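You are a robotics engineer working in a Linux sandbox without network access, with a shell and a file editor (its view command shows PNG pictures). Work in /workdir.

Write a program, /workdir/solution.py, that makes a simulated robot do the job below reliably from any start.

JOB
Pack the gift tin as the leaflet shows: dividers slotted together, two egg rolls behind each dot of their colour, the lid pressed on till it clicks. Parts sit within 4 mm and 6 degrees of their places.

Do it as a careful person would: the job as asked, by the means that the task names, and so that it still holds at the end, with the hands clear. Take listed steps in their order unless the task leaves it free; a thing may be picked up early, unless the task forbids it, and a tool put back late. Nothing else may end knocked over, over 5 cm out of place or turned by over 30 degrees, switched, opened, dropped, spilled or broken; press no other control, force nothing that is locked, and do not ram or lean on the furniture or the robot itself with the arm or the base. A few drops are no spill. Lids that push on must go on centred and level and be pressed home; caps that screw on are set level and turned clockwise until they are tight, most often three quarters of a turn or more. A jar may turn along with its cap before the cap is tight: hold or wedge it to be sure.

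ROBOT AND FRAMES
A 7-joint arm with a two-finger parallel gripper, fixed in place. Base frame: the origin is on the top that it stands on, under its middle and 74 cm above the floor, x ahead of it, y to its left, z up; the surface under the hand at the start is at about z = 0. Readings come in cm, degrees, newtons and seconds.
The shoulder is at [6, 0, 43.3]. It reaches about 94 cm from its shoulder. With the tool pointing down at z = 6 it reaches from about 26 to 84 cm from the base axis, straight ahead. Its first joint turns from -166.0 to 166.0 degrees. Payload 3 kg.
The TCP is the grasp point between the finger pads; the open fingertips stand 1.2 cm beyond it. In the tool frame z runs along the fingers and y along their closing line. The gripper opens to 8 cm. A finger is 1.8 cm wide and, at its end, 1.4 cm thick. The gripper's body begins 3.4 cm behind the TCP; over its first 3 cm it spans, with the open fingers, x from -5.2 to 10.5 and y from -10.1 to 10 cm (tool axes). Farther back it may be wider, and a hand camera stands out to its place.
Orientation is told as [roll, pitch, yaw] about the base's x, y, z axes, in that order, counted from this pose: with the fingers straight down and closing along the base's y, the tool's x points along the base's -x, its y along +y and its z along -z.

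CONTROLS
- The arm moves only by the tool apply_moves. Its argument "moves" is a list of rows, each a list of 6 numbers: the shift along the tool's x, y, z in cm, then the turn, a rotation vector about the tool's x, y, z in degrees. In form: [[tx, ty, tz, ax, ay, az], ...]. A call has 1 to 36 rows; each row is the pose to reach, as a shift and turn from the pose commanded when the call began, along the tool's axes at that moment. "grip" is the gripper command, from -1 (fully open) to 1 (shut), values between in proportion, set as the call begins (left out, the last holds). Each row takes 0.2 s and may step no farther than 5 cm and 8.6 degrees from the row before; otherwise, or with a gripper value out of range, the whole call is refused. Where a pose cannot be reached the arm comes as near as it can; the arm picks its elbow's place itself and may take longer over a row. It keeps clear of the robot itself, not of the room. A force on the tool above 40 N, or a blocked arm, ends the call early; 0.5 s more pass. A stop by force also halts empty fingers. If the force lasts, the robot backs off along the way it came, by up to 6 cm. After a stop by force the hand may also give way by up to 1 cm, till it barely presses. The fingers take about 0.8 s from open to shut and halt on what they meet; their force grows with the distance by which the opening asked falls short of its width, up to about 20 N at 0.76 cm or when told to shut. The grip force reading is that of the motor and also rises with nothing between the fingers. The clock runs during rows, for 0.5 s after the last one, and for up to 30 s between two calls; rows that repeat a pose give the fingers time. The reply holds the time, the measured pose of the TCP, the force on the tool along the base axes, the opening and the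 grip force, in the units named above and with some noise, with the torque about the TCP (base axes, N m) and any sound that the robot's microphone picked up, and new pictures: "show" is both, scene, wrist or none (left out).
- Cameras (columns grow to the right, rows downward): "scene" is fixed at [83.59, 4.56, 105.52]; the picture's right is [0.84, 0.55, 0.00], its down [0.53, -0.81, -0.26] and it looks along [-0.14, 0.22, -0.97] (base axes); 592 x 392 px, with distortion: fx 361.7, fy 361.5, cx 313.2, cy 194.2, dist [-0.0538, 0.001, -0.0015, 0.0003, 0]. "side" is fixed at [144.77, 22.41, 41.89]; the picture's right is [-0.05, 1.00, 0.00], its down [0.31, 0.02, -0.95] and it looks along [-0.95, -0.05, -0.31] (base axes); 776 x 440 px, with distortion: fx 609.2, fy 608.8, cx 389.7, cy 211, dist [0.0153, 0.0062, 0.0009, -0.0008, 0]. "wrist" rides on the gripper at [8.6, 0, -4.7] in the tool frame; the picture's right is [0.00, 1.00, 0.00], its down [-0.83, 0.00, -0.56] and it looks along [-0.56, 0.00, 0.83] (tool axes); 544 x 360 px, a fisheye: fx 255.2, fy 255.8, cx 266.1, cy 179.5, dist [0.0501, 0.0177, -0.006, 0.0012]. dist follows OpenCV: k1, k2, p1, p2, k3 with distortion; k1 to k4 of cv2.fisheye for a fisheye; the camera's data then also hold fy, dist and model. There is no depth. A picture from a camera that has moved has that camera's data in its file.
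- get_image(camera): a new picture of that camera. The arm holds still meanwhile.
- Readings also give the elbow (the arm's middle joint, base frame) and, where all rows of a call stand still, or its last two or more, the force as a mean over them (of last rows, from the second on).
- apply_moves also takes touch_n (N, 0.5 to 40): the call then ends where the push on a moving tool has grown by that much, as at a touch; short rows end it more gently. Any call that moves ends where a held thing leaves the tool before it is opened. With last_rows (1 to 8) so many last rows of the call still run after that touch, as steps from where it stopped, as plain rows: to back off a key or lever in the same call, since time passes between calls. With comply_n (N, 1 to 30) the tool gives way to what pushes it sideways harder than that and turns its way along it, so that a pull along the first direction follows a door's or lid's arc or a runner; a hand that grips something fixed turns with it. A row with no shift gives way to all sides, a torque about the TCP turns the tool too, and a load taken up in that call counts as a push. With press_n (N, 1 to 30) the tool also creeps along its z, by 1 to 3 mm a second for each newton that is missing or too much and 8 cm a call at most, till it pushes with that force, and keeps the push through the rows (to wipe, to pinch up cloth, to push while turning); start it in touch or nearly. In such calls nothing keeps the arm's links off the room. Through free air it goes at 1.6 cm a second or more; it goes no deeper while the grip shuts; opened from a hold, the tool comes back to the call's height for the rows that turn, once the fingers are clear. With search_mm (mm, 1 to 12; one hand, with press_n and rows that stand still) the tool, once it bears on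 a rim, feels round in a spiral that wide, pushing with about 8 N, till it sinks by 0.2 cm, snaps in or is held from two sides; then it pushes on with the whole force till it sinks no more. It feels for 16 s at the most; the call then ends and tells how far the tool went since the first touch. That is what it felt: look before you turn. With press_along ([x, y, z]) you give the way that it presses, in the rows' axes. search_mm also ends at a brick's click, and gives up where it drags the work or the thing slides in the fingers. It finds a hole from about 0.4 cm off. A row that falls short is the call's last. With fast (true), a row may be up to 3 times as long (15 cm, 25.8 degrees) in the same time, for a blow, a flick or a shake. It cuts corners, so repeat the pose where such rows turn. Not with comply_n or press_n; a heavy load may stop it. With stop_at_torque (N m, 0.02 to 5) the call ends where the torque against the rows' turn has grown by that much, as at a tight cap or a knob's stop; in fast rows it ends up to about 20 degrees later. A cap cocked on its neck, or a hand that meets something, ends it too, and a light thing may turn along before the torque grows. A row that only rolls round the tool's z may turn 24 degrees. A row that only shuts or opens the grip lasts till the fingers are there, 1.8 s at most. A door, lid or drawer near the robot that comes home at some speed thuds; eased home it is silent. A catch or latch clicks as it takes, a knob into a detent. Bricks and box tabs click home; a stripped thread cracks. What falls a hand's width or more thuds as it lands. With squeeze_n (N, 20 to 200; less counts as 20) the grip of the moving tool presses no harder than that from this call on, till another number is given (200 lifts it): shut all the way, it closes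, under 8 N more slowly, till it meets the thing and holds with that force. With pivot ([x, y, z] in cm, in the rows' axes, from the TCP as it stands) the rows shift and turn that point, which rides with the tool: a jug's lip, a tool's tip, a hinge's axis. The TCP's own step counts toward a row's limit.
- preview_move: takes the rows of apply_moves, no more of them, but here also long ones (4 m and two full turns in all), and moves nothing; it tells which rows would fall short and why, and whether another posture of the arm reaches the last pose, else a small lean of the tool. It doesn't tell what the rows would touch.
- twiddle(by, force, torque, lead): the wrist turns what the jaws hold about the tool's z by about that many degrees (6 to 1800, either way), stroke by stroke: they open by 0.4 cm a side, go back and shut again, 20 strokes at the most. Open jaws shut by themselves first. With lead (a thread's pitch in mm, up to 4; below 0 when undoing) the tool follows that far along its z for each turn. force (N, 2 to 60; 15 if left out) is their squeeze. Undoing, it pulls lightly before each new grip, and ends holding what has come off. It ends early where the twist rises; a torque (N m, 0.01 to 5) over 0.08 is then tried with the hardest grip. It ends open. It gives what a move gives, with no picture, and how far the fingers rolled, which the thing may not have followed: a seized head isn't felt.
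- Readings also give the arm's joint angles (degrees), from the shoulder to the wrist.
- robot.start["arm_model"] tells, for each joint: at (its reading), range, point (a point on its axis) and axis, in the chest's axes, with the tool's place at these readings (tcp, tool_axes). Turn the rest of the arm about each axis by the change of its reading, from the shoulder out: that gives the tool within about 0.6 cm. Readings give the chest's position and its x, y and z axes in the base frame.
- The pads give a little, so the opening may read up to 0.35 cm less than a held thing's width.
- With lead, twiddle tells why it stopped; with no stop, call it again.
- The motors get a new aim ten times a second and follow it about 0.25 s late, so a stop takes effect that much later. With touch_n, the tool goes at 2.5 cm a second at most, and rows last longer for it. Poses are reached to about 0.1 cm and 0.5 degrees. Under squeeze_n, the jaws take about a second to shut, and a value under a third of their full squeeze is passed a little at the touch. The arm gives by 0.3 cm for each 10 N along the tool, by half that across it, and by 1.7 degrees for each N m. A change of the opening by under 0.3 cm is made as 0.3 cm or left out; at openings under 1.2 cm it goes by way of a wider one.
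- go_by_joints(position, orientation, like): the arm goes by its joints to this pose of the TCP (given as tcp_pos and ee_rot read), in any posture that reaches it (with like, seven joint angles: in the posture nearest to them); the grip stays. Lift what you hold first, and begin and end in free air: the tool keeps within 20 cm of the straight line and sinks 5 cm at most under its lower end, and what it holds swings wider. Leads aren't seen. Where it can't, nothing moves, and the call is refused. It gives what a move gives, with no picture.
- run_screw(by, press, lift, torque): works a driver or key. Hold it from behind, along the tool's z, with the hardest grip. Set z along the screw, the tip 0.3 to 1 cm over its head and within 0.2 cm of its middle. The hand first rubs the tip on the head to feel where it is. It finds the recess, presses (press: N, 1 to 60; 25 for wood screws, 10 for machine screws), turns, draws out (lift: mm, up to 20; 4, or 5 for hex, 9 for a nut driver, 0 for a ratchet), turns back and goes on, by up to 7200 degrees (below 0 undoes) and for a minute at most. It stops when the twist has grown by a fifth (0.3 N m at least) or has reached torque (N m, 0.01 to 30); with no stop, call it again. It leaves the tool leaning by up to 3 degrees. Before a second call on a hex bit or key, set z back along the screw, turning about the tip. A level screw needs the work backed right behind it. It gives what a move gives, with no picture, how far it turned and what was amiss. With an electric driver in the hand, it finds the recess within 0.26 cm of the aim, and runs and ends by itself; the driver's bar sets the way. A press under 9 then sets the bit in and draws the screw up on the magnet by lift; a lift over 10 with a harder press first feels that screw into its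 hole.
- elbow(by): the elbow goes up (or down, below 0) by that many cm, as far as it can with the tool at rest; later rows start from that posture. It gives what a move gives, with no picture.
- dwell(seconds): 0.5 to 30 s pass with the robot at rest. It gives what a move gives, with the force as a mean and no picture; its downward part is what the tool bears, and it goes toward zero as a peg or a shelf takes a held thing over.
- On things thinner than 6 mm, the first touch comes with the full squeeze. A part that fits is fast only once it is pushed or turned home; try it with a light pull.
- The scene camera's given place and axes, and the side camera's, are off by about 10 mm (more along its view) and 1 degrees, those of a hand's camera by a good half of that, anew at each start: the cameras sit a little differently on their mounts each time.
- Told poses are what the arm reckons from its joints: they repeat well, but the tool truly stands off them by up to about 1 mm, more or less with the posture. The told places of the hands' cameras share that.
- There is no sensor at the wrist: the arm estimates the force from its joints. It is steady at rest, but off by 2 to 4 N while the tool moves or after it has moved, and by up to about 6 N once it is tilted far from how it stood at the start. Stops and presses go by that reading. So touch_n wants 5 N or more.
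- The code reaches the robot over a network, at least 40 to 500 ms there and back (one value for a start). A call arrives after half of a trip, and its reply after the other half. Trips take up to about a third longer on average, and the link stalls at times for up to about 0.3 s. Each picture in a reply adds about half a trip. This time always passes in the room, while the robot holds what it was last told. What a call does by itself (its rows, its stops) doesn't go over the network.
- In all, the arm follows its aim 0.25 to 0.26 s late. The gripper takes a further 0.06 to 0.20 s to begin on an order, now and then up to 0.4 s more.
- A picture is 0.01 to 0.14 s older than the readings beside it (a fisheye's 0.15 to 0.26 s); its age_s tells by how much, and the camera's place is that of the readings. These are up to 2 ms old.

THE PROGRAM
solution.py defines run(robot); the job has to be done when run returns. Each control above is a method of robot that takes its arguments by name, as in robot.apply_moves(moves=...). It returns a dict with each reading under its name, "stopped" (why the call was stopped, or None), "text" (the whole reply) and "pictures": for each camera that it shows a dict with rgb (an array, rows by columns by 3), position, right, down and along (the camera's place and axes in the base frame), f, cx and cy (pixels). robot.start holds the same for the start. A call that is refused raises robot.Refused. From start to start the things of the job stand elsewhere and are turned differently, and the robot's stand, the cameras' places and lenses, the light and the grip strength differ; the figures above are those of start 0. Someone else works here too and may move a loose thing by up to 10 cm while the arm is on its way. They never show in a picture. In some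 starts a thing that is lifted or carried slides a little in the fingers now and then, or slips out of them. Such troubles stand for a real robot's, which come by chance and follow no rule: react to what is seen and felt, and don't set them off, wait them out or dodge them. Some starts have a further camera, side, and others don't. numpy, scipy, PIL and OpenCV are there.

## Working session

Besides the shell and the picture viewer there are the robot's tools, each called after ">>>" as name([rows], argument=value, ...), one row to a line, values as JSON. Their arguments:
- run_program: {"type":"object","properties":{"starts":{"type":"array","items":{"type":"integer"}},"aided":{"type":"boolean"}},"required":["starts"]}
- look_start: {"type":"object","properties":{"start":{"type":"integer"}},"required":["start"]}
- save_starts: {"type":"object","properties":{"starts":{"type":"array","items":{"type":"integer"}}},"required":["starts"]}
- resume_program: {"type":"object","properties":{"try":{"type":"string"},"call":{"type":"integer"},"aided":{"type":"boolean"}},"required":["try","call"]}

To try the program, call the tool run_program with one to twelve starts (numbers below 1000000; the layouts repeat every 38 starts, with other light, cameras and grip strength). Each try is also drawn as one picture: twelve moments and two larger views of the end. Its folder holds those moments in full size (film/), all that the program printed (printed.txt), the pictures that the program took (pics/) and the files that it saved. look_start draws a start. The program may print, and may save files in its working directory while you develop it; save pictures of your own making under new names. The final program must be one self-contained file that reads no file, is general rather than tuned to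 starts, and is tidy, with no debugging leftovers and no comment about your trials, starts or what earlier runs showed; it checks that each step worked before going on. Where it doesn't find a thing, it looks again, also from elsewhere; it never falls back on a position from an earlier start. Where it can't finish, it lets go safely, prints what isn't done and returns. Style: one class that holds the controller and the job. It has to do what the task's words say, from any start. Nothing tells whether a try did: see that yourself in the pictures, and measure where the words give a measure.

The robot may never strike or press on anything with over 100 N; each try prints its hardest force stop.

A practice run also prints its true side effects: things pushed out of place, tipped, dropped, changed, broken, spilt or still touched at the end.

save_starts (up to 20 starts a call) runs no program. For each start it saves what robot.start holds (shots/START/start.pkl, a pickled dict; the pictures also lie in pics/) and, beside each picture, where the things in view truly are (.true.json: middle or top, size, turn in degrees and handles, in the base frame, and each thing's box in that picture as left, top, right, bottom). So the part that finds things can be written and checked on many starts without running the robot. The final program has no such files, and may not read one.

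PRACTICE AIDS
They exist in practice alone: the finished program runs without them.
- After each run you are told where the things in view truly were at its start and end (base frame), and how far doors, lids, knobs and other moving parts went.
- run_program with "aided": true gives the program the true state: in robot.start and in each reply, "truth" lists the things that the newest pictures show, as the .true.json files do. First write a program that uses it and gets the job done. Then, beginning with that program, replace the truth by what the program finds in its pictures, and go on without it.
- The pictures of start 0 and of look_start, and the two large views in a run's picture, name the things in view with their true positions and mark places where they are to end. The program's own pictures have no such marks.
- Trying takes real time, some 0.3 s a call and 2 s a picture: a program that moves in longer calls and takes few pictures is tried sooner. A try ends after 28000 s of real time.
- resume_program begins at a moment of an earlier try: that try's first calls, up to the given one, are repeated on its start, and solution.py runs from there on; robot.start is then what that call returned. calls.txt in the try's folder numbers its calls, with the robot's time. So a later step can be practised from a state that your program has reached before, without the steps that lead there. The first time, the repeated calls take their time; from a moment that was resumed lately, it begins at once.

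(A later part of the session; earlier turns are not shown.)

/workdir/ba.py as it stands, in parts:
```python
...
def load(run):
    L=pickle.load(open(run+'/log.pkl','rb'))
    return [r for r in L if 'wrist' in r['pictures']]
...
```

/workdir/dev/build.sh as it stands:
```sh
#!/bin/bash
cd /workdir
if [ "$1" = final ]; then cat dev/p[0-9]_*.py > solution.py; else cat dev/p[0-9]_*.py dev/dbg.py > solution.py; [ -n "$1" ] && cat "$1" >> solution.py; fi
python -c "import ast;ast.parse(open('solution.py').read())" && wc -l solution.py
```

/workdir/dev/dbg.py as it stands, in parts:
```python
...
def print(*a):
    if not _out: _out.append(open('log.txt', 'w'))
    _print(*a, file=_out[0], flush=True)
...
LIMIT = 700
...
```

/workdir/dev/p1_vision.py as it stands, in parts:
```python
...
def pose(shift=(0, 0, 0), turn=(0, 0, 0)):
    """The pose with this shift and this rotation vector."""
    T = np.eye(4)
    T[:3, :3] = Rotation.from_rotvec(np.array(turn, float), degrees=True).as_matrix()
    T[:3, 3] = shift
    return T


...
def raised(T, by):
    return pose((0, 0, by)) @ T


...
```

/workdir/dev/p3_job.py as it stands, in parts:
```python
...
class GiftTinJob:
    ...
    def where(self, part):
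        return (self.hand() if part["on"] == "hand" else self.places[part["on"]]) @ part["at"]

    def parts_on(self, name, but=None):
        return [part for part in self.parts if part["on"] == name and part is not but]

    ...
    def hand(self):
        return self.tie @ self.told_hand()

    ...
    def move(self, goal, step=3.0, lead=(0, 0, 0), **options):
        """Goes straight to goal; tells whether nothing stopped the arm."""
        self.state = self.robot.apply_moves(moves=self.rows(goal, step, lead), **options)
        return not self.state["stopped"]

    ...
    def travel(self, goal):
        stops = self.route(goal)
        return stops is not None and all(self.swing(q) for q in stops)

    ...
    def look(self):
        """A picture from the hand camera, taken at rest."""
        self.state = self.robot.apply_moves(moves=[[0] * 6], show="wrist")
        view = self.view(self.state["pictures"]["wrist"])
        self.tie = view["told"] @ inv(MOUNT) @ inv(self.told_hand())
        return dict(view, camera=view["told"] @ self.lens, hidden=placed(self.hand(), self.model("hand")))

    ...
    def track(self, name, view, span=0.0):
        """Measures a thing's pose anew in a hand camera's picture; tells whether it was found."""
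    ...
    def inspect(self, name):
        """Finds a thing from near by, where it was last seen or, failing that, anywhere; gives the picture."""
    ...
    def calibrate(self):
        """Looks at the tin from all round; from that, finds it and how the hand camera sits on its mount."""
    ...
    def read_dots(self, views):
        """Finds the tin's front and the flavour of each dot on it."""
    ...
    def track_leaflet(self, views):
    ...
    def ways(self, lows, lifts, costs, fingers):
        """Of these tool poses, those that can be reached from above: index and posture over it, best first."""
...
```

>>> run_program(starts=[25,30,27,11,8,19], aided=true)

```text
start 25: the program ran to its end; ended at 636 s after 427 calls; force stops 0; side effects: none; picture: runs/019_start25/film.png
truly, at the start (base frame, cm): long divider middle [24.7, 25.7, 5.1], turned 5.0 degrees; short divider middle [19.2, 16.7, 5.1], turned 95.0 degrees; short divider middle [23.4, 17.0, 5.1], turned 95.0 degrees; short divider middle [27.6, 17.4, 5.1], turned 95.0 degrees; short divider middle [31.8, 17.8, 5.1], turned 95.0 degrees; plain egg roll middle [76.8, 19.5, 5.1], turned -100.0 degrees; plain egg roll middle [71.4, 15.0, 5.1], turned -53.0 degrees; cocoa egg roll middle [85.0, 12.7, 5.1], turned -6.0 degrees; cocoa egg roll middle [67.7, 21.1, 5.1], turned 41.0 degrees; green tea egg roll middle [66.8, 15.7, 5.1], turned 88.0 degrees; green tea egg roll middle [81.3, 18.8, 5.1], turned 135.0 degrees; strawberry egg roll middle [75.9, 14.2, 5.1], turned -178.0 degrees; strawberry egg roll middle [85.9, 18.0, 5.1], turned -131.0 degrees; black sesame egg roll middle [72.3, 20.3, 5.1], turned -84.0 degrees; black sesame egg roll middle [80.4, 13.4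, 5.1], turned -37.0 degrees; gift tin lid middle [25.0, 43.2, 2.2], turned 5.0 degrees
truly, at the end (base frame, cm): long divider middle [48.1, 21.9, 5.4], turned 0.0 degrees; short divider middle [52.1, 21.9, 5.4], turned 90.0 degrees; short divider middle [49.4, 21.9, 5.4], turned 90.0 degrees; short divider middle [46.8, 21.9, 5.4], turned 90.0 degrees; short divider middle [44.2, 21.9, 5.4], turned 90.0 degrees; plain egg roll middle [42.9, 23.1, 5.8], turned -15.0 degrees; plain egg roll middle [42.9, 20.5, 5.8], turned 17.0 degrees; cocoa egg roll middle [85.0, 12.7, 5.1], turned -6.0 degrees; cocoa egg roll middle [67.7, 21.1, 5.1], turned 41.0 degrees; green tea egg roll middle [66.8, 15.7, 5.1], turned 88.0 degrees; green tea egg roll middle [81.3, 18.8, 5.1], turned 136.0 degrees; strawberry egg roll middle [75.9, 14.2, 5.1], turned -177.0 degrees; strawberry egg roll middle [50.8, 23.1, 5.8], turned 134.0 degrees; black sesame egg roll middle [72.3, 20.3, 5.1], turned -84.0 degrees; black sesame egg roll middle [53.4, 20.5, 5.8], turned 33.0 degrees; gift tin lid middle [48.1, 21.9, 8.4], turned 0.0 degrees

start 30: the program ran to its end; ended at 234 s after 140 calls; force stops 0; side effects: none; picture: runs/019_start30/film.png
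truly, at the start (base frame, cm): long divider middle [24.5, 17.3, 5.1], turned -5.0 degrees; short divider middle [17.4, 9.4, 5.1], turned 85.0 degrees; short divider middle [21.6, 9.0, 5.1], turned 85.0 degrees; short divider middle [25.8, 8.6, 5.1], turned 85.0 degrees; short divider middle [30.0, 8.2, 5.1], turned 85.0 degrees; plain egg roll middle [75.0, 23.0, 5.1], turned -123.0 degrees; plain egg roll middle [68.2, 21.0, 5.1], turned -76.0 degrees; cocoa egg roll middle [79.8, 13.4, 5.1], turned -29.0 degrees; cocoa egg roll middle [67.3, 28.0, 5.1], turned 18.0 degrees; green tea egg roll middle [64.4, 23.5, 5.1], turned 65.0 degrees; green tea egg roll middle [78.9, 20.5, 5.1], turned 112.0 degrees; strawberry egg roll middle [72.1, 18.5, 5.1], turned 159.0 degrees; strawberry egg roll middle [82.7, 17.9, 5.1], turned -154.0 degrees; black sesame egg roll middle [71.2, 25.5, 5.1], turned -107.0 degrees; black sesame egg roll middle [75.9, 15.9, 5.1], turned -60.0 degrees; gift tin lid middle [20.3, 31.6, 2.2], turned -33.0 degrees
truly, at the end (base frame, cm): long divider middle [48.0, 21.9, 5.4], turned 180.0 degrees; short divider middle [17.4, 9.4, 5.1], turned 85.0 degrees; short divider middle [49.3, 21.8, 5.4], turned -90.0 degrees; short divider middle [46.7, 21.8, 5.4], turned 90.0 degrees; short divider middle [44.1, 21.9, 5.4], turned 90.0 degrees; plain egg roll middle [75.0, 23.0, 5.1], turned -123.0 degrees; plain egg roll middle [68.2, 21.0, 5.1], turned -76.0 degrees; cocoa egg roll middle [79.8, 13.4, 5.1], turned -29.0 degrees; cocoa egg roll middle [67.3, 28.0, 5.1], turned 18.0 degrees; green tea egg roll middle [64.4, 23.5, 5.1], turned 65.0 degrees; green tea egg roll middle [78.9, 20.5, 5.1], turned 112.0 degrees; strawberry egg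 roll middle [72.1, 18.5, 5.1], turned 159.0 degrees; strawberry egg roll middle [82.7, 17.9, 5.1], turned -154.0 degrees; black sesame egg roll middle [71.2, 25.5, 5.1], turned -107.0 degrees; black sesame egg roll middle [75.9, 15.9, 5.1], turned -60.0 degrees; gift tin lid middle [20.3, 31.6, 2.2], turned -33.0 degrees

start 27: the program ran to its end; ended at 640 s after 442 calls; force stops 0; side effects: none; picture: runs/019_start27/film.png
truly, at the start (base frame, cm): long divider middle [44.3, 11.3, 5.1], turned -132.0 degrees; short divider middle [42.1, 21.7, 5.1], turned -42.0 degrees; short divider middle [39.3, 18.5, 5.1], turned -42.0 degrees; short divider middle [36.5, 15.4, 5.1], turned -42.0 degrees; short divider middle [33.7, 12.2, 5.1], turned -42.0 degrees; plain egg roll middle [19.6, -34.1, 5.1], turned 168.0 degrees; plain egg roll middle [15.2, -28.5, 5.1], turned -145.0 degrees; cocoa egg roll middle [12.4, -42.0, 5.1], turned -98.0 degrees; cocoa egg roll middle [21.5, -25.1, 5.1], turned -51.0 degrees; green tea egg roll middle [16.2, -24.0, 5.1], turned -4.0 degrees; green tea egg roll middle [18.7, -38.6, 5.1], turned 43.0 degrees; strawberry egg roll middle [14.3, -33.0, 5.1], turned 90.0 degrees; strawberry egg roll middle [17.7, -43.1, 5.1], turned 137.0 degrees; black sesame egg roll middle [20.5, -29.6, 5.1], turned -176.0 degrees; black sesame egg roll middle [13.4, -37.5, 5.1], turned -129.0 degrees; gift tin lid middle [51.0, 4.0, 2.2], turned -112.0 degrees
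truly, at the end (base frame, cm): long divider middle [30.9, -7.0, 5.4], turned 45.0 degrees; short divider middle [33.7, -4.2, 5.4], turned 134.0 degrees; short divider middle [31.9, -6.0, 5.4], turned 135.0 degrees; short divider middle [30.0, -7.9, 5.4], turned -45.0 degrees; short divider middle [28.2, -9.8, 5.4], turned -45.0 degrees; plain egg roll middle [35.6, -4.1, 5.8], turned -135.0 degrees; plain egg roll middle [13.7, -31.6, 5.1], turned -142.0 degrees; cocoa egg roll middle [12.0, -45.4, 5.1], turned -94.0 degrees; cocoa egg roll middle [19.6, -27.7, 5.1], turned -54.0 degrees; green tea egg roll middle [14.4, -26.9, 5.1], turned -5.0 degrees; green tea egg roll middle [18.0, -41.4, 5.1], turned 48.0 degrees; strawberry egg roll middle [13.2, -36.2, 5.1], turned 91.0 degrees; strawberry egg roll middle [17.5, -46.0, 5.1], turned 143.0 degrees; black sesame egg roll middle [15.6, -14.0, 1.0], turned -171.0 degrees; black sesame egg roll middle [12.6, -40.7, 5.1], turned -121.0 degrees; gift tin lid middle [51.0, 4.0, 2.2], turned -112.0 degrees

start 11: the program ran to its end; ended at 638 s after 419 calls; force stops 0; side effects: none; picture: runs/019_start11/film.png
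truly, at the start (base frame, cm): long divider middle [29.9, 59.8, 5.1], turned -116.0 degrees; short divider middle [25.1, 69.3, 5.1], turned -26.0 degrees; short divider middle [23.2, 65.5, 5.1], turned -26.0 degrees; short divider middle [21.3, 61.7, 5.1], turned -26.0 degrees; short divider middle [19.5, 58.0, 5.1], turned -26.0 degrees; plain egg roll middle [34.2, 5.4, 5.1], turned 152.0 degrees; plain egg roll middle [31.6, 12.0, 5.1], turned -161.0 degrees; cocoa egg roll middle [25.2, -0.2, 5.1], turned -114.0 degrees; cocoa egg roll middle [38.5, 13.6, 5.1], turned -67.0 degrees; green tea egg roll middle [33.7, 16.1, 5.1], turned -20.0 degrees; green tea egg roll middle [32.1, 1.3, 5.1], turned 27.0 degrees; strawberry egg roll middle [29.4, 7.9, 5.1], turned 74.0 degrees; strawberry egg roll middle [29.9, -2.7, 5.1], turned 121.0 degrees; black sesame egg roll middle [36.4, 9.5, 5.1], turned 168.0 degrees; black sesame egg roll middle [27.3, 3.9, 5.1], turned -145.0 degrees; gift tin lid middle [41.1, 58.9, 2.2], turned -87.0 degrees
truly, at the end (base frame, cm): long divider middle [26.7, 37.0, 5.4], turned -90.0 degrees; short divider middle [26.7, 40.9, 5.4], turned 0.0 degrees; short divider middle [26.7, 38.3, 5.4], turned 0.0 degrees; short divider middle [26.6, 35.7, 5.4], turned 0.0 degrees; short divider middle [26.7, 33.1, 5.4], turned 0.0 degrees; plain egg roll middle [34.2, 5.4, 5.1], turned 152.0 degrees; plain egg roll middle [25.4, 42.3, 5.8], turned -118.0 degrees; cocoa egg roll middle [25.2, -0.2, 5.1], turned -114.0 degrees; cocoa egg roll middle [38.5, 13.5, 5.1], turned -67.0 degrees; green tea egg roll middle [33.7, 16.1, 5.1], turned -19.0 degrees; green tea egg roll middle [32.1, 1.4, 5.1], turned 27.0 degrees; strawberry egg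 roll middle [25.4, 34.4, 5.8], turned 87.0 degrees; strawberry egg roll middle [29.9, -2.8, 5.1], turned 122.0 degrees; black sesame egg roll middle [36.4, 9.5, 5.1], turned 168.0 degrees; black sesame egg roll middle [27.3, 3.9, 5.1], turned -145.0 degrees; gift tin lid middle [41.1, 58.9, 2.2], turned -87.0 degrees

start 8: the program ran to its end; ended at 255 s after 156 calls; force stops 0; side effects: none; picture: runs/019_start8/film.png
truly, at the start (base frame, cm): long divider middle [28.3, 15.8, 5.1], turned -17.0 degrees; short divider middle [19.7, 9.5, 5.1], turned 73.0 degrees; short divider middle [23.8, 8.3, 5.1], turned 73.0 degrees; short divider middle [27.8, 7.1, 5.1], turned 73.0 degrees; short divider middle [31.8, 5.9, 5.1], turned 73.0 degrees; plain egg roll middle [77.1, 22.5, 5.1], turned -83.0 degrees; plain egg roll middle [73.2, 16.6, 5.1], turned -36.0 degrees; cocoa egg roll middle [86.9, 18.3, 5.1], turned 11.0 degrees; cocoa egg roll middle [68.0, 21.4, 5.1], turned 58.0 degrees; green tea egg roll middle [68.7, 16.0, 5.1], turned 105.0 degrees; green tea egg roll middle [81.7, 23.1, 5.1], turned 152.0 degrees; strawberry egg roll middle [77.8, 17.2, 5.1], turned -161.0 degrees; strawberry egg roll middle [86.3, 23.7, 5.1], turned -114.0 degrees; black sesame egg roll middle [72.6, 22.0, 5.1], turned -67.0 degrees; black sesame egg roll middle [82.4, 17.7, 5.1], turned -20.0 degrees; gift tin lid middle [34.2, 36.0, 2.2], turned 20.0 degrees
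truly, at the end (base frame, cm): long divider middle [48.0, 21.9, 5.4], turned 0.0 degrees; short divider middle [52.0, 21.9, 5.4], turned 90.0 degrees; short divider middle [49.4, 21.9, 5.4], turned 90.0 degrees; short divider middle [46.8, 21.9, 5.4], turned 90.0 degrees; short divider middle [44.1, 21.9, 5.4], turned 90.0 degrees; plain egg roll middle [77.1, 22.5, 5.1], turned -83.0 degrees; plain egg roll middle [73.2, 16.6, 5.1], turned -36.0 degrees; cocoa egg roll middle [86.9, 18.3, 5.1], turned 11.0 degrees; cocoa egg roll middle [68.0, 21.4, 5.1], turned 58.0 degrees; green tea egg roll middle [68.7, 16.0, 5.1], turned 105.0 degrees; green tea egg roll middle [81.7, 23.1, 5.1], turned 152.0 degrees; strawberry egg roll middle [77.8, 17.2, 5.1], turned -161.0 degrees; strawberry egg roll middle [86.3, 23.7, 5.1], turned -114.0 degrees; black sesame egg roll middle [72.6, 22.0, 5.1], turned -67.0 degrees; black sesame egg roll middle [82.4, 17.7, 5.1], turned -20.0 degrees; gift tin lid middle [34.2, 36.0, 2.2], turned 20.0 degrees

start 19: the program ran to its end; ended at 656 s after 438 calls; force stops 0; side effects: none; picture: runs/019_start19/film.png
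truly, at the start (base frame, cm): long divider middle [21.8, 50.5, 5.1], turned -92.0 degrees; short divider middle [13.6, 57.1, 5.1], turned -2.0 degrees; short divider middle [13.4, 52.9, 5.1], turned -2.0 degrees; short divider middle [13.2, 48.7, 5.1], turned -2.0 degrees; short divider middle [13.1, 44.5, 5.1], turned -2.0 degrees; plain egg roll middle [39.0, -3.3, 5.1], turned 157.0 degrees; plain egg roll middle [35.8, 3.0, 5.1], turned -156.0 degrees; cocoa egg roll middle [30.5, -9.7, 5.1], turned -109.0 degrees; cocoa egg roll middle [42.5, 5.2, 5.1], turned -62.0 degrees; green tea egg roll middle [37.5, 7.2, 5.1], turned -15.0 degrees; green tea egg roll middle [37.2, -7.6, 5.1], turned 32.0 degrees; strawberry egg roll middle [34.0, -1.2, 5.1], turned 79.0 degrees; strawberry egg roll middle [35.5, -11.8, 5.1], turned 126.0 degrees; black sesame egg roll middle [40.8, 0.9, 5.1], turned 173.0 degrees; black sesame egg roll middle [32.2, -5.5, 5.1], turned -140.0 degrees; gift tin lid middle [33.9, 52.0, 2.2], turned -64.0 degrees
truly, at the end (base frame, cm): long divider middle [26.8, 27.0, 5.4], turned -90.0 degrees; short divider middle [26.8, 30.9, 5.4], turned -3.0 degrees; short divider middle [26.9, 28.3, 5.4], turned 0.0 degrees; short divider middle [26.8, 25.7, 5.4], turned 0.0 degrees; short divider middle [26.8, 23.0, 5.4], turned -180.0 degrees; plain egg roll middle [39.0, -3.3, 5.1], turned 157.0 degrees; plain egg roll middle [35.8, 2.9, 5.1], turned -156.0 degrees; cocoa egg roll middle [30.5, -9.7, 5.1], turned -109.0 degrees; cocoa egg roll middle [42.5, 5.2, 5.1], turned -61.0 degrees; green tea egg roll middle [37.6, 7.2, 5.1], turned -15.0 degrees; green tea egg roll middle [37.2, -7.6, 5.1], turned 32.0 degrees; strawberry egg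 roll middle [34.0, -1.3, 5.1], turned 79.0 degrees; strawberry egg roll middle [35.5, -11.8, 5.1], turned 127.0 degrees; black sesame egg roll middle [40.8, 1.0, 5.1], turned 173.0 degrees; black sesame egg roll middle [32.2, -5.5, 5.1], turned -140.0 degrees; gift tin lid middle [26.9, 27.0, 8.4], turned -90.0 degrees
```

```bash
cd /workdir; cat > dev/rolls.py <<'EOF'
import pickle,sys,numpy as np
for run in sys.argv[1:]:
    T=pickle.load(open('/workdir/runs/'+run+'/trace.pkl','rb')); print('==',run)
    for i,r in enumerate(T):
        g=r['args'].get('grip')
        if g is not None and abs((1-g)*4-2.04)<0.005:
            out=['%.2f/%.1f'%(x['grip_width'],x['gripper_force']) for x in T[i:i+7]]
            p=np.array(r['tcp_pos']); R=[t for t in r['truth'] if 'roll' in t['name']]; t=min(R,key=lambda t:np.linalg.norm(np.array(t['centre'])[:2]-p[:2]))
            z=[[ '%.1f'%(x['tcp_pos'][2]-u['centre'][2]) for u in x['truth'] if u['name']==t['name'] and np.linalg.norm(np.array(u['centre'])[:2]-x['tcp_pos'][:2])<2][:1] for x in T[i+2:i+7]]
            print(r['n'],t['name'][:5],' '.join(out),z)
EOF
python dev/rolls.py 019_start25 019_start27 019_start11 019_start19; grep -h -A12 "TAKE short" runs/019_start30/log.txt | tail -14 | cut -c1-220;  tail -12 runs/019_start8/log.txt | cut -c1-220
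```

```text
== 019_start25
153 plain 2.02/0.2 2.41/0.0 1.91/0.7 1.91/0.2 1.91/1.1 1.91/0.6 1.91/0.8 [['3.7'], ['3.8'], ['3.8'], ['3.8'], ['3.8']]
179 plain 2.02/0.3 2.41/0.0 1.94/1.0 1.94/0.8 1.94/0.7 1.94/1.2 1.94/1.0 [['3.8'], ['3.8'], ['3.8'], ['3.8'], ['3.8']]
203 cocoa 2.02/0.0 2.41/0.0 2.02/0.1 2.02/0.1 2.02/0.0 2.02/0.1 2.02/0.0 [['3.7'], ['7.2'], ['13.9'], [], []]
227 cocoa 2.02/0.0 2.41/0.1 2.02/0.0 2.02/0.0 2.02/0.0 2.02/0.1 2.02/0.1 [['3.7'], ['7.3'], ['14.0'], [], []]
256 green 2.02/0.0 2.41/0.0 2.02/0.1 2.02/0.2 2.02/0.0 2.02/0.1 2.02/0.1 [['3.7'], ['7.2'], ['13.9'], [], []]
281 green 2.02/0.1 2.41/0.1 2.02/0.0 2.02/0.0 2.02/0.0 2.02/0.0 2.02/0.1 [['3.7'], ['7.2'], ['13.9'], [], []]
305 straw 2.02/0.4 2.41/0.1 1.91/0.9 1.94/0.4 1.94/0.6 1.94/0.4 1.94/0.3 [['3.8'], ['3.9'], ['3.9'], ['3.8'], ['3.9']]
332 straw 2.02/0.2 2.41/0.1 2.02/0.0 2.02/0.0 2.02/0.2 2.02/0.1 2.02/0.1 [['3.7'], ['7.2'], ['13.9'], [], []]
358 black 2.02/0.0 2.41/0.1 2.02/0.0 2.02/0.0 2.02/0.2 2.02/0.1 2.02/0.1 [['3.7'], ['7.2'], ['13.9'], [], []]
382 black 2.02/0.1 2.41/0.1 1.94/1.1 1.94/1.4 1.94/0.8 1.94/0.8 1.94/0.5 [['3.8'], ['3.8'], ['3.9'], ['3.8'], ['3.8']]
== 019_start27
177 plain 2.00/0.1 2.40/0.2 1.93/0.6 1.93/0.4 1.93/0.6 1.95/0.3 1.93/0.3 [['3.7'], ['3.7'], ['3.8'], ['3.8'], ['3.8']]
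206 plain 2.00/0.1 2.40/0.0 2.00/0.1 2.00/0.1 2.00/0.0 2.00/0.0 2.00/0.1 [['3.8'], ['7.2'], ['13.9'], [], []]
237 cocoa 2.00/0.0 2.40/0.1 2.00/0.2 2.00/0.0 2.00/0.0 2.00/0.1 2.00/0.0 [['3.8'], ['7.2'], ['14.0'], [], []]
261 cocoa 2.00/0.0 2.40/0.2 2.00/0.0 2.00/0.1 2.00/0.0 2.00/0.0 2.00/0.1 [['3.8'], ['7.2'], ['13.9'], [], []]
288 green 2.00/0.0 2.40/0.0 2.00/0.0 2.00/0.0 2.00/0.0 2.00/0.0 2.00/0.0 [['3.7'], ['7.2'], ['13.9'], [], []]
314 green 2.00/0.0 2.40/0.0 2.00/0.1 2.00/0.1 2.00/0.0 2.00/0.1 2.00/0.0 [['3.8'], ['7.3'], ['14.0'], [], []]
339 straw 2.00/0.0 2.40/0.0 2.00/0.0 2.00/0.0 2.00/0.1 2.00/0.1 2.00/0.0 [['3.7'], ['7.2'], ['14.0'], [], []]
366 straw 2.00/0.2 2.40/0.0 2.00/0.1 2.00/0.0 2.00/0.0 2.00/0.0 2.00/0.0 [['3.7'], ['7.2'], ['13.9'], [], []]
390 black 2.00/0.3 2.40/0.0 1.95/0.3 1.95/0.9 1.95/0.8 1.90/0.0 1.90/0.1 [['3.8'], ['3.8'], ['3.9'], [], []]
425 black 2.00/0.1 2.40/0.1 2.00/0.1 2.00/0.1 2.00/0.0 2.00/0.1 2.00/0.0 [['3.7'], ['7.2'], ['13.9'], [], []]
== 019_start11
149 plain 2.00/0.0 2.41/0.1 2.00/0.1 2.00/0.1 2.00/0.0 2.00/0.0 2.00/0.0 [['3.7'], ['7.2'], ['13.9'], [], []]
174 plain 2.00/0.6 2.41/0.1 1.94/0.7 1.94/0.6 1.94/0.8 1.94/0.7 1.94/1.1 [['3.7'], ['3.8'], ['3.8'], ['3.8'], ['3.8']]
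202 cocoa 2.00/0.0 2.41/0.0 2.00/0.1 2.00/0.1 2.00/0.0 2.00/0.1 2.00/0.0 [['3.6'], ['7.2'], ['13.8'], [], []]
230 cocoa 2.00/0.1 2.41/0.0 2.00/0.1 2.00/0.1 2.00/0.0 2.00/0.0 2.00/0.1 [['3.7'], ['7.2'], ['13.9'], ['19.9'], []]
260 green 2.00/0.1 2.41/0.1 2.00/0.1 2.00/0.0 2.00/0.1 2.00/0.0 2.00/0.0 [['3.7'], ['7.2'], ['14.0'], [], []]
284 green 2.00/0.1 2.41/0.0 2.00/0.2 2.00/0.0 2.00/0.0 2.00/0.1 2.00/0.2 [['3.7'], ['7.3'], ['13.9'], [], []]
313 straw 2.00/0.1 2.41/0.0 2.00/0.0 2.00/0.1 2.00/0.0 2.00/0.0 2.00/0.0 [['3.8'], ['7.3'], ['14.0'], [], []]
338 straw 2.00/0.3 2.41/0.1 1.94/0.3 1.94/0.9 1.94/0.9 1.94/0.5 1.94/1.4 [['3.8'], ['3.8'], ['3.8'], ['3.8'], ['3.8']]
363 black 2.00/0.1 2.41/0.0 2.00/0.0 2.00/0.0 2.00/0.1 2.00/0.1 2.00/0.1 [['3.8'], ['7.2'], ['13.9'], [], []]
== 019_start19
159 plain 2.00/0.1 2.40/0.0 2.00/0.0 2.00/0.2 2.00/0.0 2.00/0.1 2.00/0.0 [['3.7'], ['7.2'], ['13.9'], [], []]
186 plain 2.00/0.5 2.40/0.1 2.06/0.0 2.06/0.1 2.06/0.1 2.06/0.1 2.06/0.1 [['3.6'], ['7.2'], ['13.9'], [], []]
210 cocoa 2.00/0.1 2.40/0.1 2.00/0.0 2.00/0.0 2.00/0.0 2.00/0.0 2.00/0.0 [['3.6'], ['7.1'], ['13.8'], [], []]
237 cocoa 2.00/0.0 2.40/0.0 2.00/0.0 2.00/0.0 2.00/0.0 2.00/0.2 2.00/0.2 [['3.8'], ['7.3'], ['14.0'], [], []]
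262 green 2.00/0.0 2.40/0.1 2.00/0.1 2.00/0.0 2.00/0.1 2.00/0.0 2.00/0.1 [['3.8'], ['7.3'], ['14.0'], [], []]
289 green 2.00/0.2 2.40/0.0 2.00/0.1 2.00/0.1 2.00/0.1 2.00/0.1 2.00/0.2 [['3.7'], ['7.2'], ['13.9'], [], []]
313 straw 2.00/0.0 2.40/0.0 2.00/0.1 2.00/0.1 2.00/0.0 2.00/0.0 2.00/0.1 [['3.8'], ['7.3'], ['13.9'], [], []]
338 straw 2.00/0.1 2.40/0.1 2.00/0.0 2.00/0.0 2.00/0.1 2.00/0.1 2.00/0.0 [['3.7'], ['7.2'], ['14.0'], [], []]
362 black 2.00/0.2 2.40/0.1 2.00/0.1 2.00/0.0 2.00/0.0 2.00/0.1 2.00/0.1 [['3.8'], ['7.2'], ['13.9'], [], []]
388 black 2.00/0.1 2.40/0.2 2.00/0.0 2.00/0.1 2.00/0.1 2.00/0.0 2.00/0.1 [['3.7'], ['7.2'], ['14.0'], [], []]
[#119 t201] seated 0.0 [0.74, 0.91, 0.91, 0.26, 0.21] true-belief [-0.09 -0.04 -0.06] dyaw 0.1 tilt 0(0.2)
[#119 t201] TAKE short None [17.47  9.48  1.26]
  #122 preview: would fall short: row 1 (row 1: the arm would meet the robot's body; short by 2.8 cm and 0.0 degrees; another posture of the arm reaches the last pose)
  #124 preview: would fall short: row 1, 2 (row 1: the arm would meet the robot's body; short by 7.7 cm and 0.0 degrees; another posture of the arm reaches the last pose)
  #126 preview: would fall short: row 1 (row 1: the arm would meet the robot's body; short by 2.3 cm and 0.0 degrees; another posture of the arm reaches the last pose)
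  #128 preview: would fall short: row 1, 2 (row 1: the arm would meet the robot's body; short by 7.4 cm and 0.0 degrees; another posture of the arm reaches the last pose)
  #132 REFUSED go_by_joints it found no way there; nothing [ 68. -49. -26. 171.  82.  42.  56.] [118.  -7. -64. 172. 151. -13.  -2.]
  #134 REFUSED go_by_joints it found no way there; nothing [ 90. -27. -41. 172. 116.  17.  29.] [118.  -7. -64. 172. 151. -13.  -2.]
  #135 REFUSED go_by_joints it found no way there; nothing [ 90. -27. -41. 172. 116.  17.  29.] [104. -17. -53. 172. 133.   2.  13.]
  #136 posture differs [ 136.  -16.  -86.  155.  147.  -31. -185.] [ 137.  -21.  -85.  156.  139.  -33. -176.]
  #137 REFUSED go_by_joints it found no way there; nothing [ 137.  -21.  -85.  156.  139.  -33. -176.] [ 118.   -7.  -64.  172.  151.  -13. -182.]
  #139 REFUSED go_by_joints it found no way there; nothing [ 129.  -17.  -74.  165.  138.  -24. -171.] [ 118.   -7.  -64.  172.  151.  -13. -182.]
  #140 preview: would fall short: row 1 (row 1: the arm would meet the robot's body; short by 5.6 cm and 1.0 degrees; no clear posture reaches the last pose from here; it does with the tool turned by [-15.0, 1.0, 0.0] de
Not done: no way to reach the short part
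[#138 t229] track tin 0.0 True [0.46] [-0.03 -0.02  0.03 -0.03  0.03  0.08]
[#138 t229] in_hand 0.31 [0. 0. 0. 0. 0. 0.] | before true-belief [ 0.05 -0.04 -0.04] dyaw 0.1 tilt 0(0.2) | after true-belief [ 0.05 -0.04 -0.04] dyaw 0.1 tilt 0(0.2)
[#150 t247] track tin 0.0 True [0.69] [-0.01  0.02 -0.01 -0.01 -0.07 -0.13]
[#150 t247] seated -0.19 [0.69, 0.6, 0.58, 0.49, 0.51] true-belief [-0.02 -0.06  0.15] dyaw 0.1 tilt 0(0.1)
[#152 t250] track block 12 True [0.79] [ 1.74 -1.06  0.01  0.    0.   -0.06]
   flavours ['gr', 'pl', 'st', 'bl', 'bl', 'co', 'co', 'pl', 'gr', 'st'] 0.41
[#154 t252] track block 12 True [0.76] [ 0.   -0.01  0.    0.    0.    0.01]
   flavours ['gr', 'pl', 'st', 'bl', 'bl', 'co', 'co', 'pl', 'gr', 'st'] 0.38
[#156 t255] track block 12 True [0.77] [-0.01 -0.   -0.01  0.    0.   -0.  ]
   flavours ['gr', 'pl', 'st', 'bl', 'bl', 'co', 'co', 'pl', 'gr', 'st'] 0.38
Not done: the rolls' flavours could not be told
[#156 t255] END
```

```bash
cd /workdir && cat > dev/x1.py <<'EOF'
VERB = False; LIMIT = 300
class Dev2(Dev):
    def grip(s, w, n=1, **k):
        t = s.state['clock']
        s.state = s.robot.apply_moves(moves=[[0] * 6] * n, grip=1 - w / 4, **k); s.opening = w; s.dt = s.state['clock'] - t
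        return '%.2f/%.1f' % (s.state['grip_width'], s.state['gripper_force'])
    def work(s):
        rng = np.random.default_rng(1)
        views = s.calibrate(); s.read_dots(views); s.track_leaflet(views); s.inspect('rack'); s.inspect('block')
        rolls = s.parts_on('block')
        for a, b in ((2.1, 2.0), (2.1, 1.97), (2.1, 1.94), (2.1, 1.92), (2.1, 1.9), (2.2, 2.04), (2.2, 2.0), (2.2, 1.96), (2.3, 1.92)):
            s.grip(0); print('   air', a, b, ' '.join((s.grip(3.4), s.grip(a) + '>' + s.grip(b) + '(%.1f)' % s.dt)[1] for _ in range(3)))
        for i, part in enumerate(rolls):
            a, b = [(2.1, 1.94), (2.2, 2.0), (2.1, 1.92), (2.2, 1.96), (2.1, 1.97)][i % 5]
            costs, grasps = zip(*s.grasps('roll')); src = s.where(part); s.grip(0); s.grip(3.4)
            for k, q in itertools.islice(s.ways([src @ G for G in grasps], [10] * len(grasps), costs, 3.4), 4):
                if s.travel(q): break
            s.track('block', s.look()); goal = s.where(part) @ grasps[k]
            out = []; s.move(raised(goal, 3.0))
            for rep in range(6):
                s.move(goal @ pose((0, rng.uniform(-0.07, 0.07), 0)))
                out.append(s.grip(a) + '>' + s.grip(b) + '(%.1f)' % s.dt); s.grip(3.4)
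            print('   on', i, a, b, ' '.join(out))
            s.move(raised(s.hand(), 10))
Dev = Dev2
EOF
dev/build.sh dev/x1.py
```

```text
1157 solution.py
```

>>> run_program(starts=[25], aided=true)

```text
start 25: the program ran to its end; ended at 480 s after 411 calls; force stops 0; side effects: none; picture: runs/020_start25/film.png
truly, at the start (base frame, cm): long divider middle [24.7, 25.7, 5.1], turned 5.0 degrees; short divider middle [19.2, 16.7, 5.1], turned 95.0 degrees; short divider middle [23.4, 17.0, 5.1], turned 95.0 degrees; short divider middle [27.6, 17.4, 5.1], turned 95.0 degrees; short divider middle [31.8, 17.8, 5.1], turned 95.0 degrees; plain egg roll middle [76.8, 19.5, 5.1], turned -100.0 degrees; plain egg roll middle [71.4, 15.0, 5.1], turned -53.0 degrees; cocoa egg roll middle [85.0, 12.7, 5.1], turned -6.0 degrees; cocoa egg roll middle [67.7, 21.1, 5.1], turned 41.0 degrees; green tea egg roll middle [66.8, 15.7, 5.1], turned 88.0 degrees; green tea egg roll middle [81.3, 18.8, 5.1], turned 135.0 degrees; strawberry egg roll middle [75.9, 14.2, 5.1], turned -178.0 degrees; strawberry egg roll middle [85.9, 18.0, 5.1], turned -131.0 degrees; black sesame egg roll middle [72.3, 20.3, 5.1], turned -84.0 degrees; black sesame egg roll middle [80.4, 13.4, 5.1], turned -37.0 degrees; gift tin lid middle [25.0, 43.2, 2.2], turned 5.0 degrees
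truly, at the end (base frame, cm): long divider middle [24.7, 25.7, 5.1], turned 5.0 degrees; short divider middle [19.2, 16.7, 5.1], turned 95.0 degrees; short divider middle [23.4, 17.0, 5.1], turned 95.0 degrees; short divider middle [27.6, 17.4, 5.1], turned 95.0 degrees; short divider middle [31.8, 17.8, 5.1], turned 95.0 degrees; plain egg roll middle [76.9, 19.6, 5.1], turned -100.0 degrees; plain egg roll middle [71.4, 15.0, 5.1], turned -53.0 degrees; cocoa egg roll middle [85.0, 12.7, 5.1], turned -6.0 degrees; cocoa egg roll middle [67.7, 21.1, 5.1], turned 41.0 degrees; green tea egg roll middle [66.8, 15.7, 5.1], turned 88.0 degrees; green tea egg roll middle [81.4, 18.8, 5.1], turned 135.0 degrees; strawberry egg roll middle [75.8, 14.1, 5.1], turned -176.0 degrees; strawberry egg roll middle [85.9, 18.0, 5.1], turned -131.0 degrees; black sesame egg roll middle [72.2, 20.3, 5.1], turned -84.0 degrees; black sesame egg roll middle [80.4, 13.4, 5.1], turned -37.0 degrees; gift tin lid middle [25.0, 43.2, 2.2], turned 5.0 degrees
```

```bash
cd /workdir && grep -E "^   (air|on)" runs/$(ls runs | tail -1)/log.txt
```

```text
   air 2.1 2.0 2.09/0.0>2.09/0.0(0.8) 2.09/0.0>2.09/0.1(0.8) 2.09/0.0>2.09/0.0(0.8)
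   air 2.1 1.97 2.09/0.1>2.09/0.1(0.8) 2.09/0.1>2.09/0.0(0.8) 2.09/0.0>2.09/0.1(0.8)
   air 2.1 1.94 2.09/0.1>2.09/0.0(0.8) 2.09/0.0>2.09/0.0(0.7) 2.09/0.1>2.09/0.0(0.8)
   air 2.1 1.92 2.09/0.1>1.80/0.0(1.3) 2.09/0.0>1.80/0.1(1.3) 2.09/0.1>1.80/0.1(1.3)
   air 2.1 1.9 2.09/0.0>1.80/0.0(1.3) 2.09/0.0>1.80/0.1(1.3) 2.09/0.0>1.80/0.1(1.3)
   air 2.2 2.04 2.20/0.1>2.20/0.0(0.8) 2.20/0.1>2.20/0.1(0.8) 2.20/0.1>2.20/0.0(0.8)
   air 2.2 2.0 2.20/0.0>1.91/0.0(1.3) 2.20/0.1>1.91/0.1(1.3) 2.20/0.1>1.91/0.1(1.3)
   air 2.2 1.96 2.20/0.0>1.91/0.1(1.4) 2.20/0.0>1.91/0.1(1.3) 2.20/0.0>1.91/0.0(1.3)
   air 2.3 1.92 2.30/0.0>1.91/0.1(1.3) 2.30/0.0>1.91/0.0(1.3) 2.30/0.1>1.91/0.1(1.3)
   on 0 2.1 1.94 2.09/0.0>2.09/0.0(0.8) 2.09/0.0>2.09/0.1(0.8) 2.09/0.0>2.09/0.1(0.8) 2.09/0.1>2.09/0.1(0.8) 2.09/0.1>2.09/0.1(0.8) 2.09/0.1>2.09/0.0(0.8)
   on 1 2.2 2.0 2.20/0.1>1.94/0.1(1.2) 2.23/0.0>1.94/1.3(1.3) 2.16/0.1>2.16/0.0(0.8) 2.16/0.1>2.16/0.2(0.8) 2.16/0.0>2.16/0.1(0.7) 2.16/0.1>2.16/0.0(0.8)
   on 2 2.1 1.92 2.09/0.1>1.87/2.5(1.3) 2.09/0.0>2.09/0.0(0.7) 2.09/0.1>2.09/0.1(0.8) 2.09/0.0>2.09/0.1(0.7) 2.09/0.0>2.09/0.1(0.8) 2.09/0.0>2.09/0.1(0.8)
   on 3 2.2 1.96 2.20/0.0>1.94/0.9(1.3) 2.23/0.0>1.94/0.6(1.3) 2.16/0.1>1.87/0.6(0.8) 2.20/0.1>1.91/0.6(1.3) 2.20/0.0>1.94/1.3(1.3) 2.23/0.2>1.94/0.7(1.3)
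   on 4 2.1 1.97 2.09/0.1>2.09/0.1(0.8) 2.09/0.0>2.09/0.1(0.8) 2.09/0.0>2.09/0.0(0.8) 2.09/0.0>2.09/0.0(0.8) 2.09/0.1>2.09/0.1(0.8) 2.09/0.1>2.09/0.1(0.8)
   on 5 2.1 1.94 2.09/0.0>2.09/0.1(0.8) 2.09/0.1>2.09/0.1(0.8) 2.09/0.0>2.09/0.0(0.7) 2.09/0.0>2.09/0.1(0.8) 2.09/0.0>2.09/0.0(0.8) 2.09/0.0>2.09/0.0(0.8)
   on 6 2.2 2.0 2.20/0.1>1.94/1.3(1.3) 2.23/0.1>1.94/0.9(0.8) 2.16/0.0>2.16/0.0(0.8) 2.16/0.1>2.16/0.1(0.8) 2.16/0.0>2.16/0.2(0.8) 2.16/0.1>2.16/0.0(0.8)
   on 7 2.1 1.92 2.09/0.1>1.84/1.6(1.3) 2.16/0.1>1.91/1.9(1.3) 2.12/0.0>1.87/1.5(1.3) 2.05/0.2>2.05/0.1(0.8) 2.05/0.0>2.05/0.0(0.8) 2.05/0.0>2.05/0.1(0.8)
   on 8 2.2 1.96 2.20/0.0>1.94/1.5(1.3) 2.23/0.1>1.94/0.2(1.3) 2.16/0.0>1.91/1.6(1.2) 2.20/0.2>1.94/1.4(1.3) 2.23/0.1>1.94/0.3(1.3) 2.23/0.0>1.94/0.4(1.3)
   on 9 2.1 1.97 2.09/0.2>2.09/0.0(0.8) 2.09/0.0>2.09/0.1(0.8) 2.09/0.1>2.09/0.0(0.8) 2.09/0.1>2.09/0.0(0.8) 2.09/0.0>2.09/0.0(0.8) 2.09/0.0>2.09/0.0(0.7)
```

```bash
cd /workdir && python - <<'EOF'
s=open('dev/x1.py').read()
i=s.index("        for a, b in ((2.1, 2.0)"); j=s.index("        for i, part in")
s=s[:i]+s[j:]
s=s.replace("a, b = [(2.1, 1.94), (2.2, 2.0), (2.1, 1.92), (2.2, 1.96), (2.1, 1.97)][i % 5]","a = b = 2.14 if i < 6 else 2.08")
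s=s.replace("for rep in range(6):","for rep in range(10):")
s=s.replace("""out.append(s.grip(a) + '>' + s.grip(b) + '(%.1f)' % s.dt); s.grip(3.4)""","""u = s.grip(a)[:4]; out.append(u + '>' + s.grip(s.state['grip_width'] - 0.205) + '!' * (s.dt > 1.55)); s.grip(3.4)""")
s=s.replace("rng.uniform(-0.07, 0.07)","rng.uniform(-0.12, 0.12)")
open('dev/x1.py','w').write(s)
EOF
dev/build.sh dev/x1.py
```

```text
1155 solution.py
```

>>> run_program(starts=[25], aided=true)

```text
start 25: the program crashed; ended at 446 s after 363 calls; force stops 0; side effects: gt roll6 is still touched; picture: runs/021_start25/film.png
truly, at the start (base frame, cm): long divider middle [24.7, 25.7, 5.1], turned 5.0 degrees; short divider middle [19.2, 16.7, 5.1], turned 95.0 degrees; short divider middle [23.4, 17.0, 5.1], turned 95.0 degrees; short divider middle [27.6, 17.4, 5.1], turned 95.0 degrees; short divider middle [31.8, 17.8, 5.1], turned 95.0 degrees; plain egg roll middle [76.8, 19.5, 5.1], turned -100.0 degrees; plain egg roll middle [71.4, 15.0, 5.1], turned -53.0 degrees; cocoa egg roll middle [85.0, 12.7, 5.1], turned -6.0 degrees; cocoa egg roll middle [67.7, 21.1, 5.1], turned 41.0 degrees; green tea egg roll middle [66.8, 15.7, 5.1], turned 88.0 degrees; green tea egg roll middle [81.3, 18.8, 5.1], turned 135.0 degrees; strawberry egg roll middle [75.9, 14.2, 5.1], turned -178.0 degrees; strawberry egg roll middle [85.9, 18.0, 5.1], turned -131.0 degrees; black sesame egg roll middle [72.3, 20.3, 5.1], turned -84.0 degrees; black sesame egg roll middle [80.4, 13.4, 5.1], turned -37.0 degrees; gift tin lid middle [25.0, 43.2, 2.2], turned 5.0 degrees
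truly, at the end (base frame, cm): long divider middle [24.7, 25.7, 5.1], turned 5.0 degrees; short divider middle [19.2, 16.7, 5.1], turned 95.0 degrees; short divider middle [23.4, 17.0, 5.1], turned 95.0 degrees; short divider middle [27.6, 17.4, 5.1], turned 95.0 degrees; short divider middle [31.8, 17.8, 5.1], turned 95.0 degrees; plain egg roll middle [76.7, 19.5, 5.1], turned -100.0 degrees; plain egg roll middle [71.4, 15.0, 5.1], turned -53.0 degrees; cocoa egg roll middle [85.0, 12.7, 5.1], turned -3.0 degrees; cocoa egg roll middle [67.7, 21.1, 5.1], turned 42.0 degrees; green tea egg roll middle [66.8, 15.7, 5.1], turned 88.0 degrees; green tea egg roll middle [81.3, 18.8, 5.1], turned 135.0 degrees; strawberry egg roll middle [75.9, 14.2, 5.1], turned -176.0 degrees; strawberry egg roll middle [85.9, 18.1, 5.1], turned -131.0 degrees; black sesame egg roll middle [72.3, 20.3, 5.1], turned -83.0 degrees; black sesame egg roll middle [80.4, 13.4, 5.1], turned -40.0 degrees; gift tin lid middle [25.0, 43.2, 2.2], turned 5.0 degrees
```

```bash
cd /workdir && grep -E "^   (air|on)" runs/$(ls runs | tail -1)/log.txt; grep -E "track|TAKE|taken|REFUS|stopp|left|block" runs/019_start27/log.txt | cut -c1-190 | sed -n '24,44p;70,100p'
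```

```text
   on 0 2.14 2.14 2.09>1.84/1.4 2.12>1.87/0.5 2.16>1.91/0.4 2.09>1.84/1.6 2.12>1.87/1.2 2.16>1.91/0.9 2.09>1.84/1.0 2.12>1.87/0.9 2.16>1.91/0.9 2.09>1.84/1.1
   on 1 2.14 2.14 2.09>1.84/1.4 2.12>1.87/1.0 2.16>1.91/1.1 2.09>1.84/1.0 2.12>1.87/0.7 2.16>1.87/1.1 2.09>1.84/0.9 2.12>1.87/0.9 2.16>1.87/1.1 2.09>1.84/1.2
   on 2 2.14 2.14 2.09>1.91/3.4 2.09>1.87/2.6 2.20>1.94/0.9 2.12>1.87/2.5 2.09>1.91/3.4 2.09>1.91/3.0 2.09>1.91/2.6 2.09>1.87/2.0 2.16>1.94/2.0 2.12>1.91/2.5
   on 3 2.14 2.14 2.09>1.84/1.3 2.12>1.87/1.0 2.16>1.91/0.7 2.09>1.84/1.5 2.12>1.87/1.1 2.20>1.91/1.3 2.09>1.84/0.9 2.12>1.87/0.7 2.16>1.91/0.4 2.09>1.84/0.8
   on 4 2.14 2.14 2.09>1.84/1.4 2.12>1.87/1.1 2.16>1.91/1.3 2.09>1.84/1.7 2.12>1.87/0.8 2.16>1.91/1.0 2.09>1.84/1.0 2.12>1.87/1.1 2.16>1.91/1.1 2.09>1.84/1.1
   on 5 2.14 2.14 2.09>1.84/1.4 2.12>1.87/1.1 2.16>1.91/1.2 2.09>1.84/1.7 2.12>1.87/0.6 2.16>1.91/0.6 2.09>1.84/1.2 2.12>1.87/1.0 2.16>1.87/0.7 2.09>1.84/1.0
   on 6 2.08 2.08 2.09>1.84/2.1 2.05>1.80/1.7 2.09>1.84/1.9 2.05>1.80/1.2 2.12>1.84/1.6 2.05>1.84/2.3 2.12>1.87/2.0 2.05>1.84/3.2 2.05>1.84/2.5 2.05>1.84/3.0
[#90 t146] track tin 0.0 True [0.71] [-0.05 -0.02 -0.06  0.03  0.05  0.07]
[#90 t146] TAKE short None [39.28 18.47  1.26]
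[#94 t152] track rack 0.0 True [0.93] [-0.07  0.05 -0.01  0.    0.   -0.16]
[#100 t161] taken True w 0.15 20.9 tilt 0 [ 46.   6. -15. 159.   7.  15.  66.]
  #101 REFUSED go_by_joints it found no way there; nothing [ 46.   6. -15. 159.   7.  15.  66.] [  37.   16.  -61.  152. -144.  -24.  -11.]
  #103 REFUSED go_by_joints it found no way there; nothing [ 40.  11. -37. 154. -74.  -4.  33.] [  37.   16.  -61.  152. -144.  -24.  -11.]
[#107 t168] track tin 0.0 True [0.65] [ 0.01  0.    0.04 -0.01  0.02  0.01]
[#116 t183] track tin 0.0 True [0.7] [-0.03 -0.03 -0.03  0.04 -0.01  0.04]
[#116 t183] TAKE short None [36.57 15.35  1.25]
[#120 t188] track rack 0.0 True [0.95] [ 0.04  0.01 -0.02  0.    0.   -0.04]
[#126 t197] taken True w 0.17 20.4 tilt 12 [ 30.   3.  -3. 162.  30.  23.  40.]
[#132 t206] track tin 0.0 True [0.77] [ 0.    0.    0.07 -0.07  0.    0.07]
[#144 t224] track tin 0.0 True [0.69] [-0.01  0.04 -0.01  0.02 -0.02  0.04]
[#144 t224] TAKE short None [33.75 12.18  1.24]
[#148 t229] track rack 0.0 True [0.98] [ 0.03 -0.   -0.01  0.    0.    0.04]
[#154 t239] taken True w 0.17 21.1 tilt 36 [ 11.   6.   1. 157.  40.  48.  19.]
[#157 t242] track tin 0.0 True [0.75] [-0.01 -0.02  0.04 -0.08 -0.03 -0.04]
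[#166 t256] track tin 0.0 True [0.58] [ 0.03 -0.03 -0.05  0.03 -0.03 -0.13]
[#168 t259] track block 12 True [0.76] [ 0.44  1.23  0.03  0.    0.   -0.86]
[#168 t259] TAKE roll plain [ 19.62 -34.19   0.83]
[#173 t265] track block 0.0 True [0.8] [ 0.02 -0.01 -0.01  0.    0.   -0.01]
[#318 t467] taken True w 2.0 0.0 tilt 30 [-25.  -1. -46. 161.  10.  48.   7.]
[#321 t470] track tin 0.0 True [0.54] [ 0.01 -0.05  0.01 -0.05  0.    0.23]
[#330 t483] track tin 0.0 True [0.53] [-0.01 -0.04  0.01 -0.07  0.    0.02]
[#330 t483] TAKE roll strawberry [ 17.72 -43.21   0.85]
[#335 t490] track block 0.0 True [0.71] [ 0.03 -0.01  0.02  0.    0.   -0.1 ]
[#343 t502] taken True w 2.0 0.1 tilt 0 [-52.  12. -21. 147.  12.  22. -27.]
[#346 t506] track tin 0.0 True [0.61] [-0.01  0.02 -0.02  0.08 -0.02  0.18]
[#355 t519] track tin 0.0 True [0.55] [-0.04 -0.04 -0.03  0.03 -0.   -0.1 ]
[#355 t519] TAKE roll strawberry [ 14.34 -33.06   0.86]
[#360 t527] track block 0.0 True [0.72] [0.02 0.01 0.01 0.   0.   0.02]
[#370 t542] taken True w 2.0 0.0 tilt 12 [-76.   2.   0. 159.   4.  31.   7.]
[#373 t547] track tin 0.0 True [0.39] [ 0.06  0.08 -0.03 -0.02  0.01 -0.07]
[#381 t558] track tin 0.0 True [0.39] [-0.02  0.    0.04 -0.    0.01 -0.  ]
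[#381 t558] TAKE roll black sesame [ 20.57 -29.66   0.87]
[#386 t567] track block 0.0 True [0.76] [-0.01  0.    0.01  0.    0.   -0.05]
[#394 t578] taken True w 1.95 0.8 tilt 22 [-73.   4.   9. 154.  -4.  44.  -3.]
[#399 t585] track tin 0.0 True [0.56] [ 0.03 -0.01  0.06 -0.01 -0.05  0.02]
[#408 t598] track tin 0.0 True [0.48] [ 0.03 -0.01  0.02  0.01 -0.06 -0.03]
[#408 t598] TAKE roll black sesame [ 13.38 -37.55   0.88]
[#415 t608] track block 0.0 False [0.19] [ 0.  0.  0.  0.  0. -0.]
[#415 t608] track block 12 True [0.65] [-3.09  0.49 -0.04  0.    0.    4.85]
[#415 t608] taken False w 3.4 0.1 tilt 0 [-86.   4.   7. 159.  -2.  17. -21.]
[#415 t608] TAKE roll black sesame [ 12.61 -40.76   0.84]
[#420 t614] track block 0.0 True [0.64] [ 0.01 -0.01  0.    0.    0.   -0.03]
[#429 t627] taken True w 2.0 0.0 tilt -0 [-89.   8.   8. 154.  -3.  18. -26.]
```

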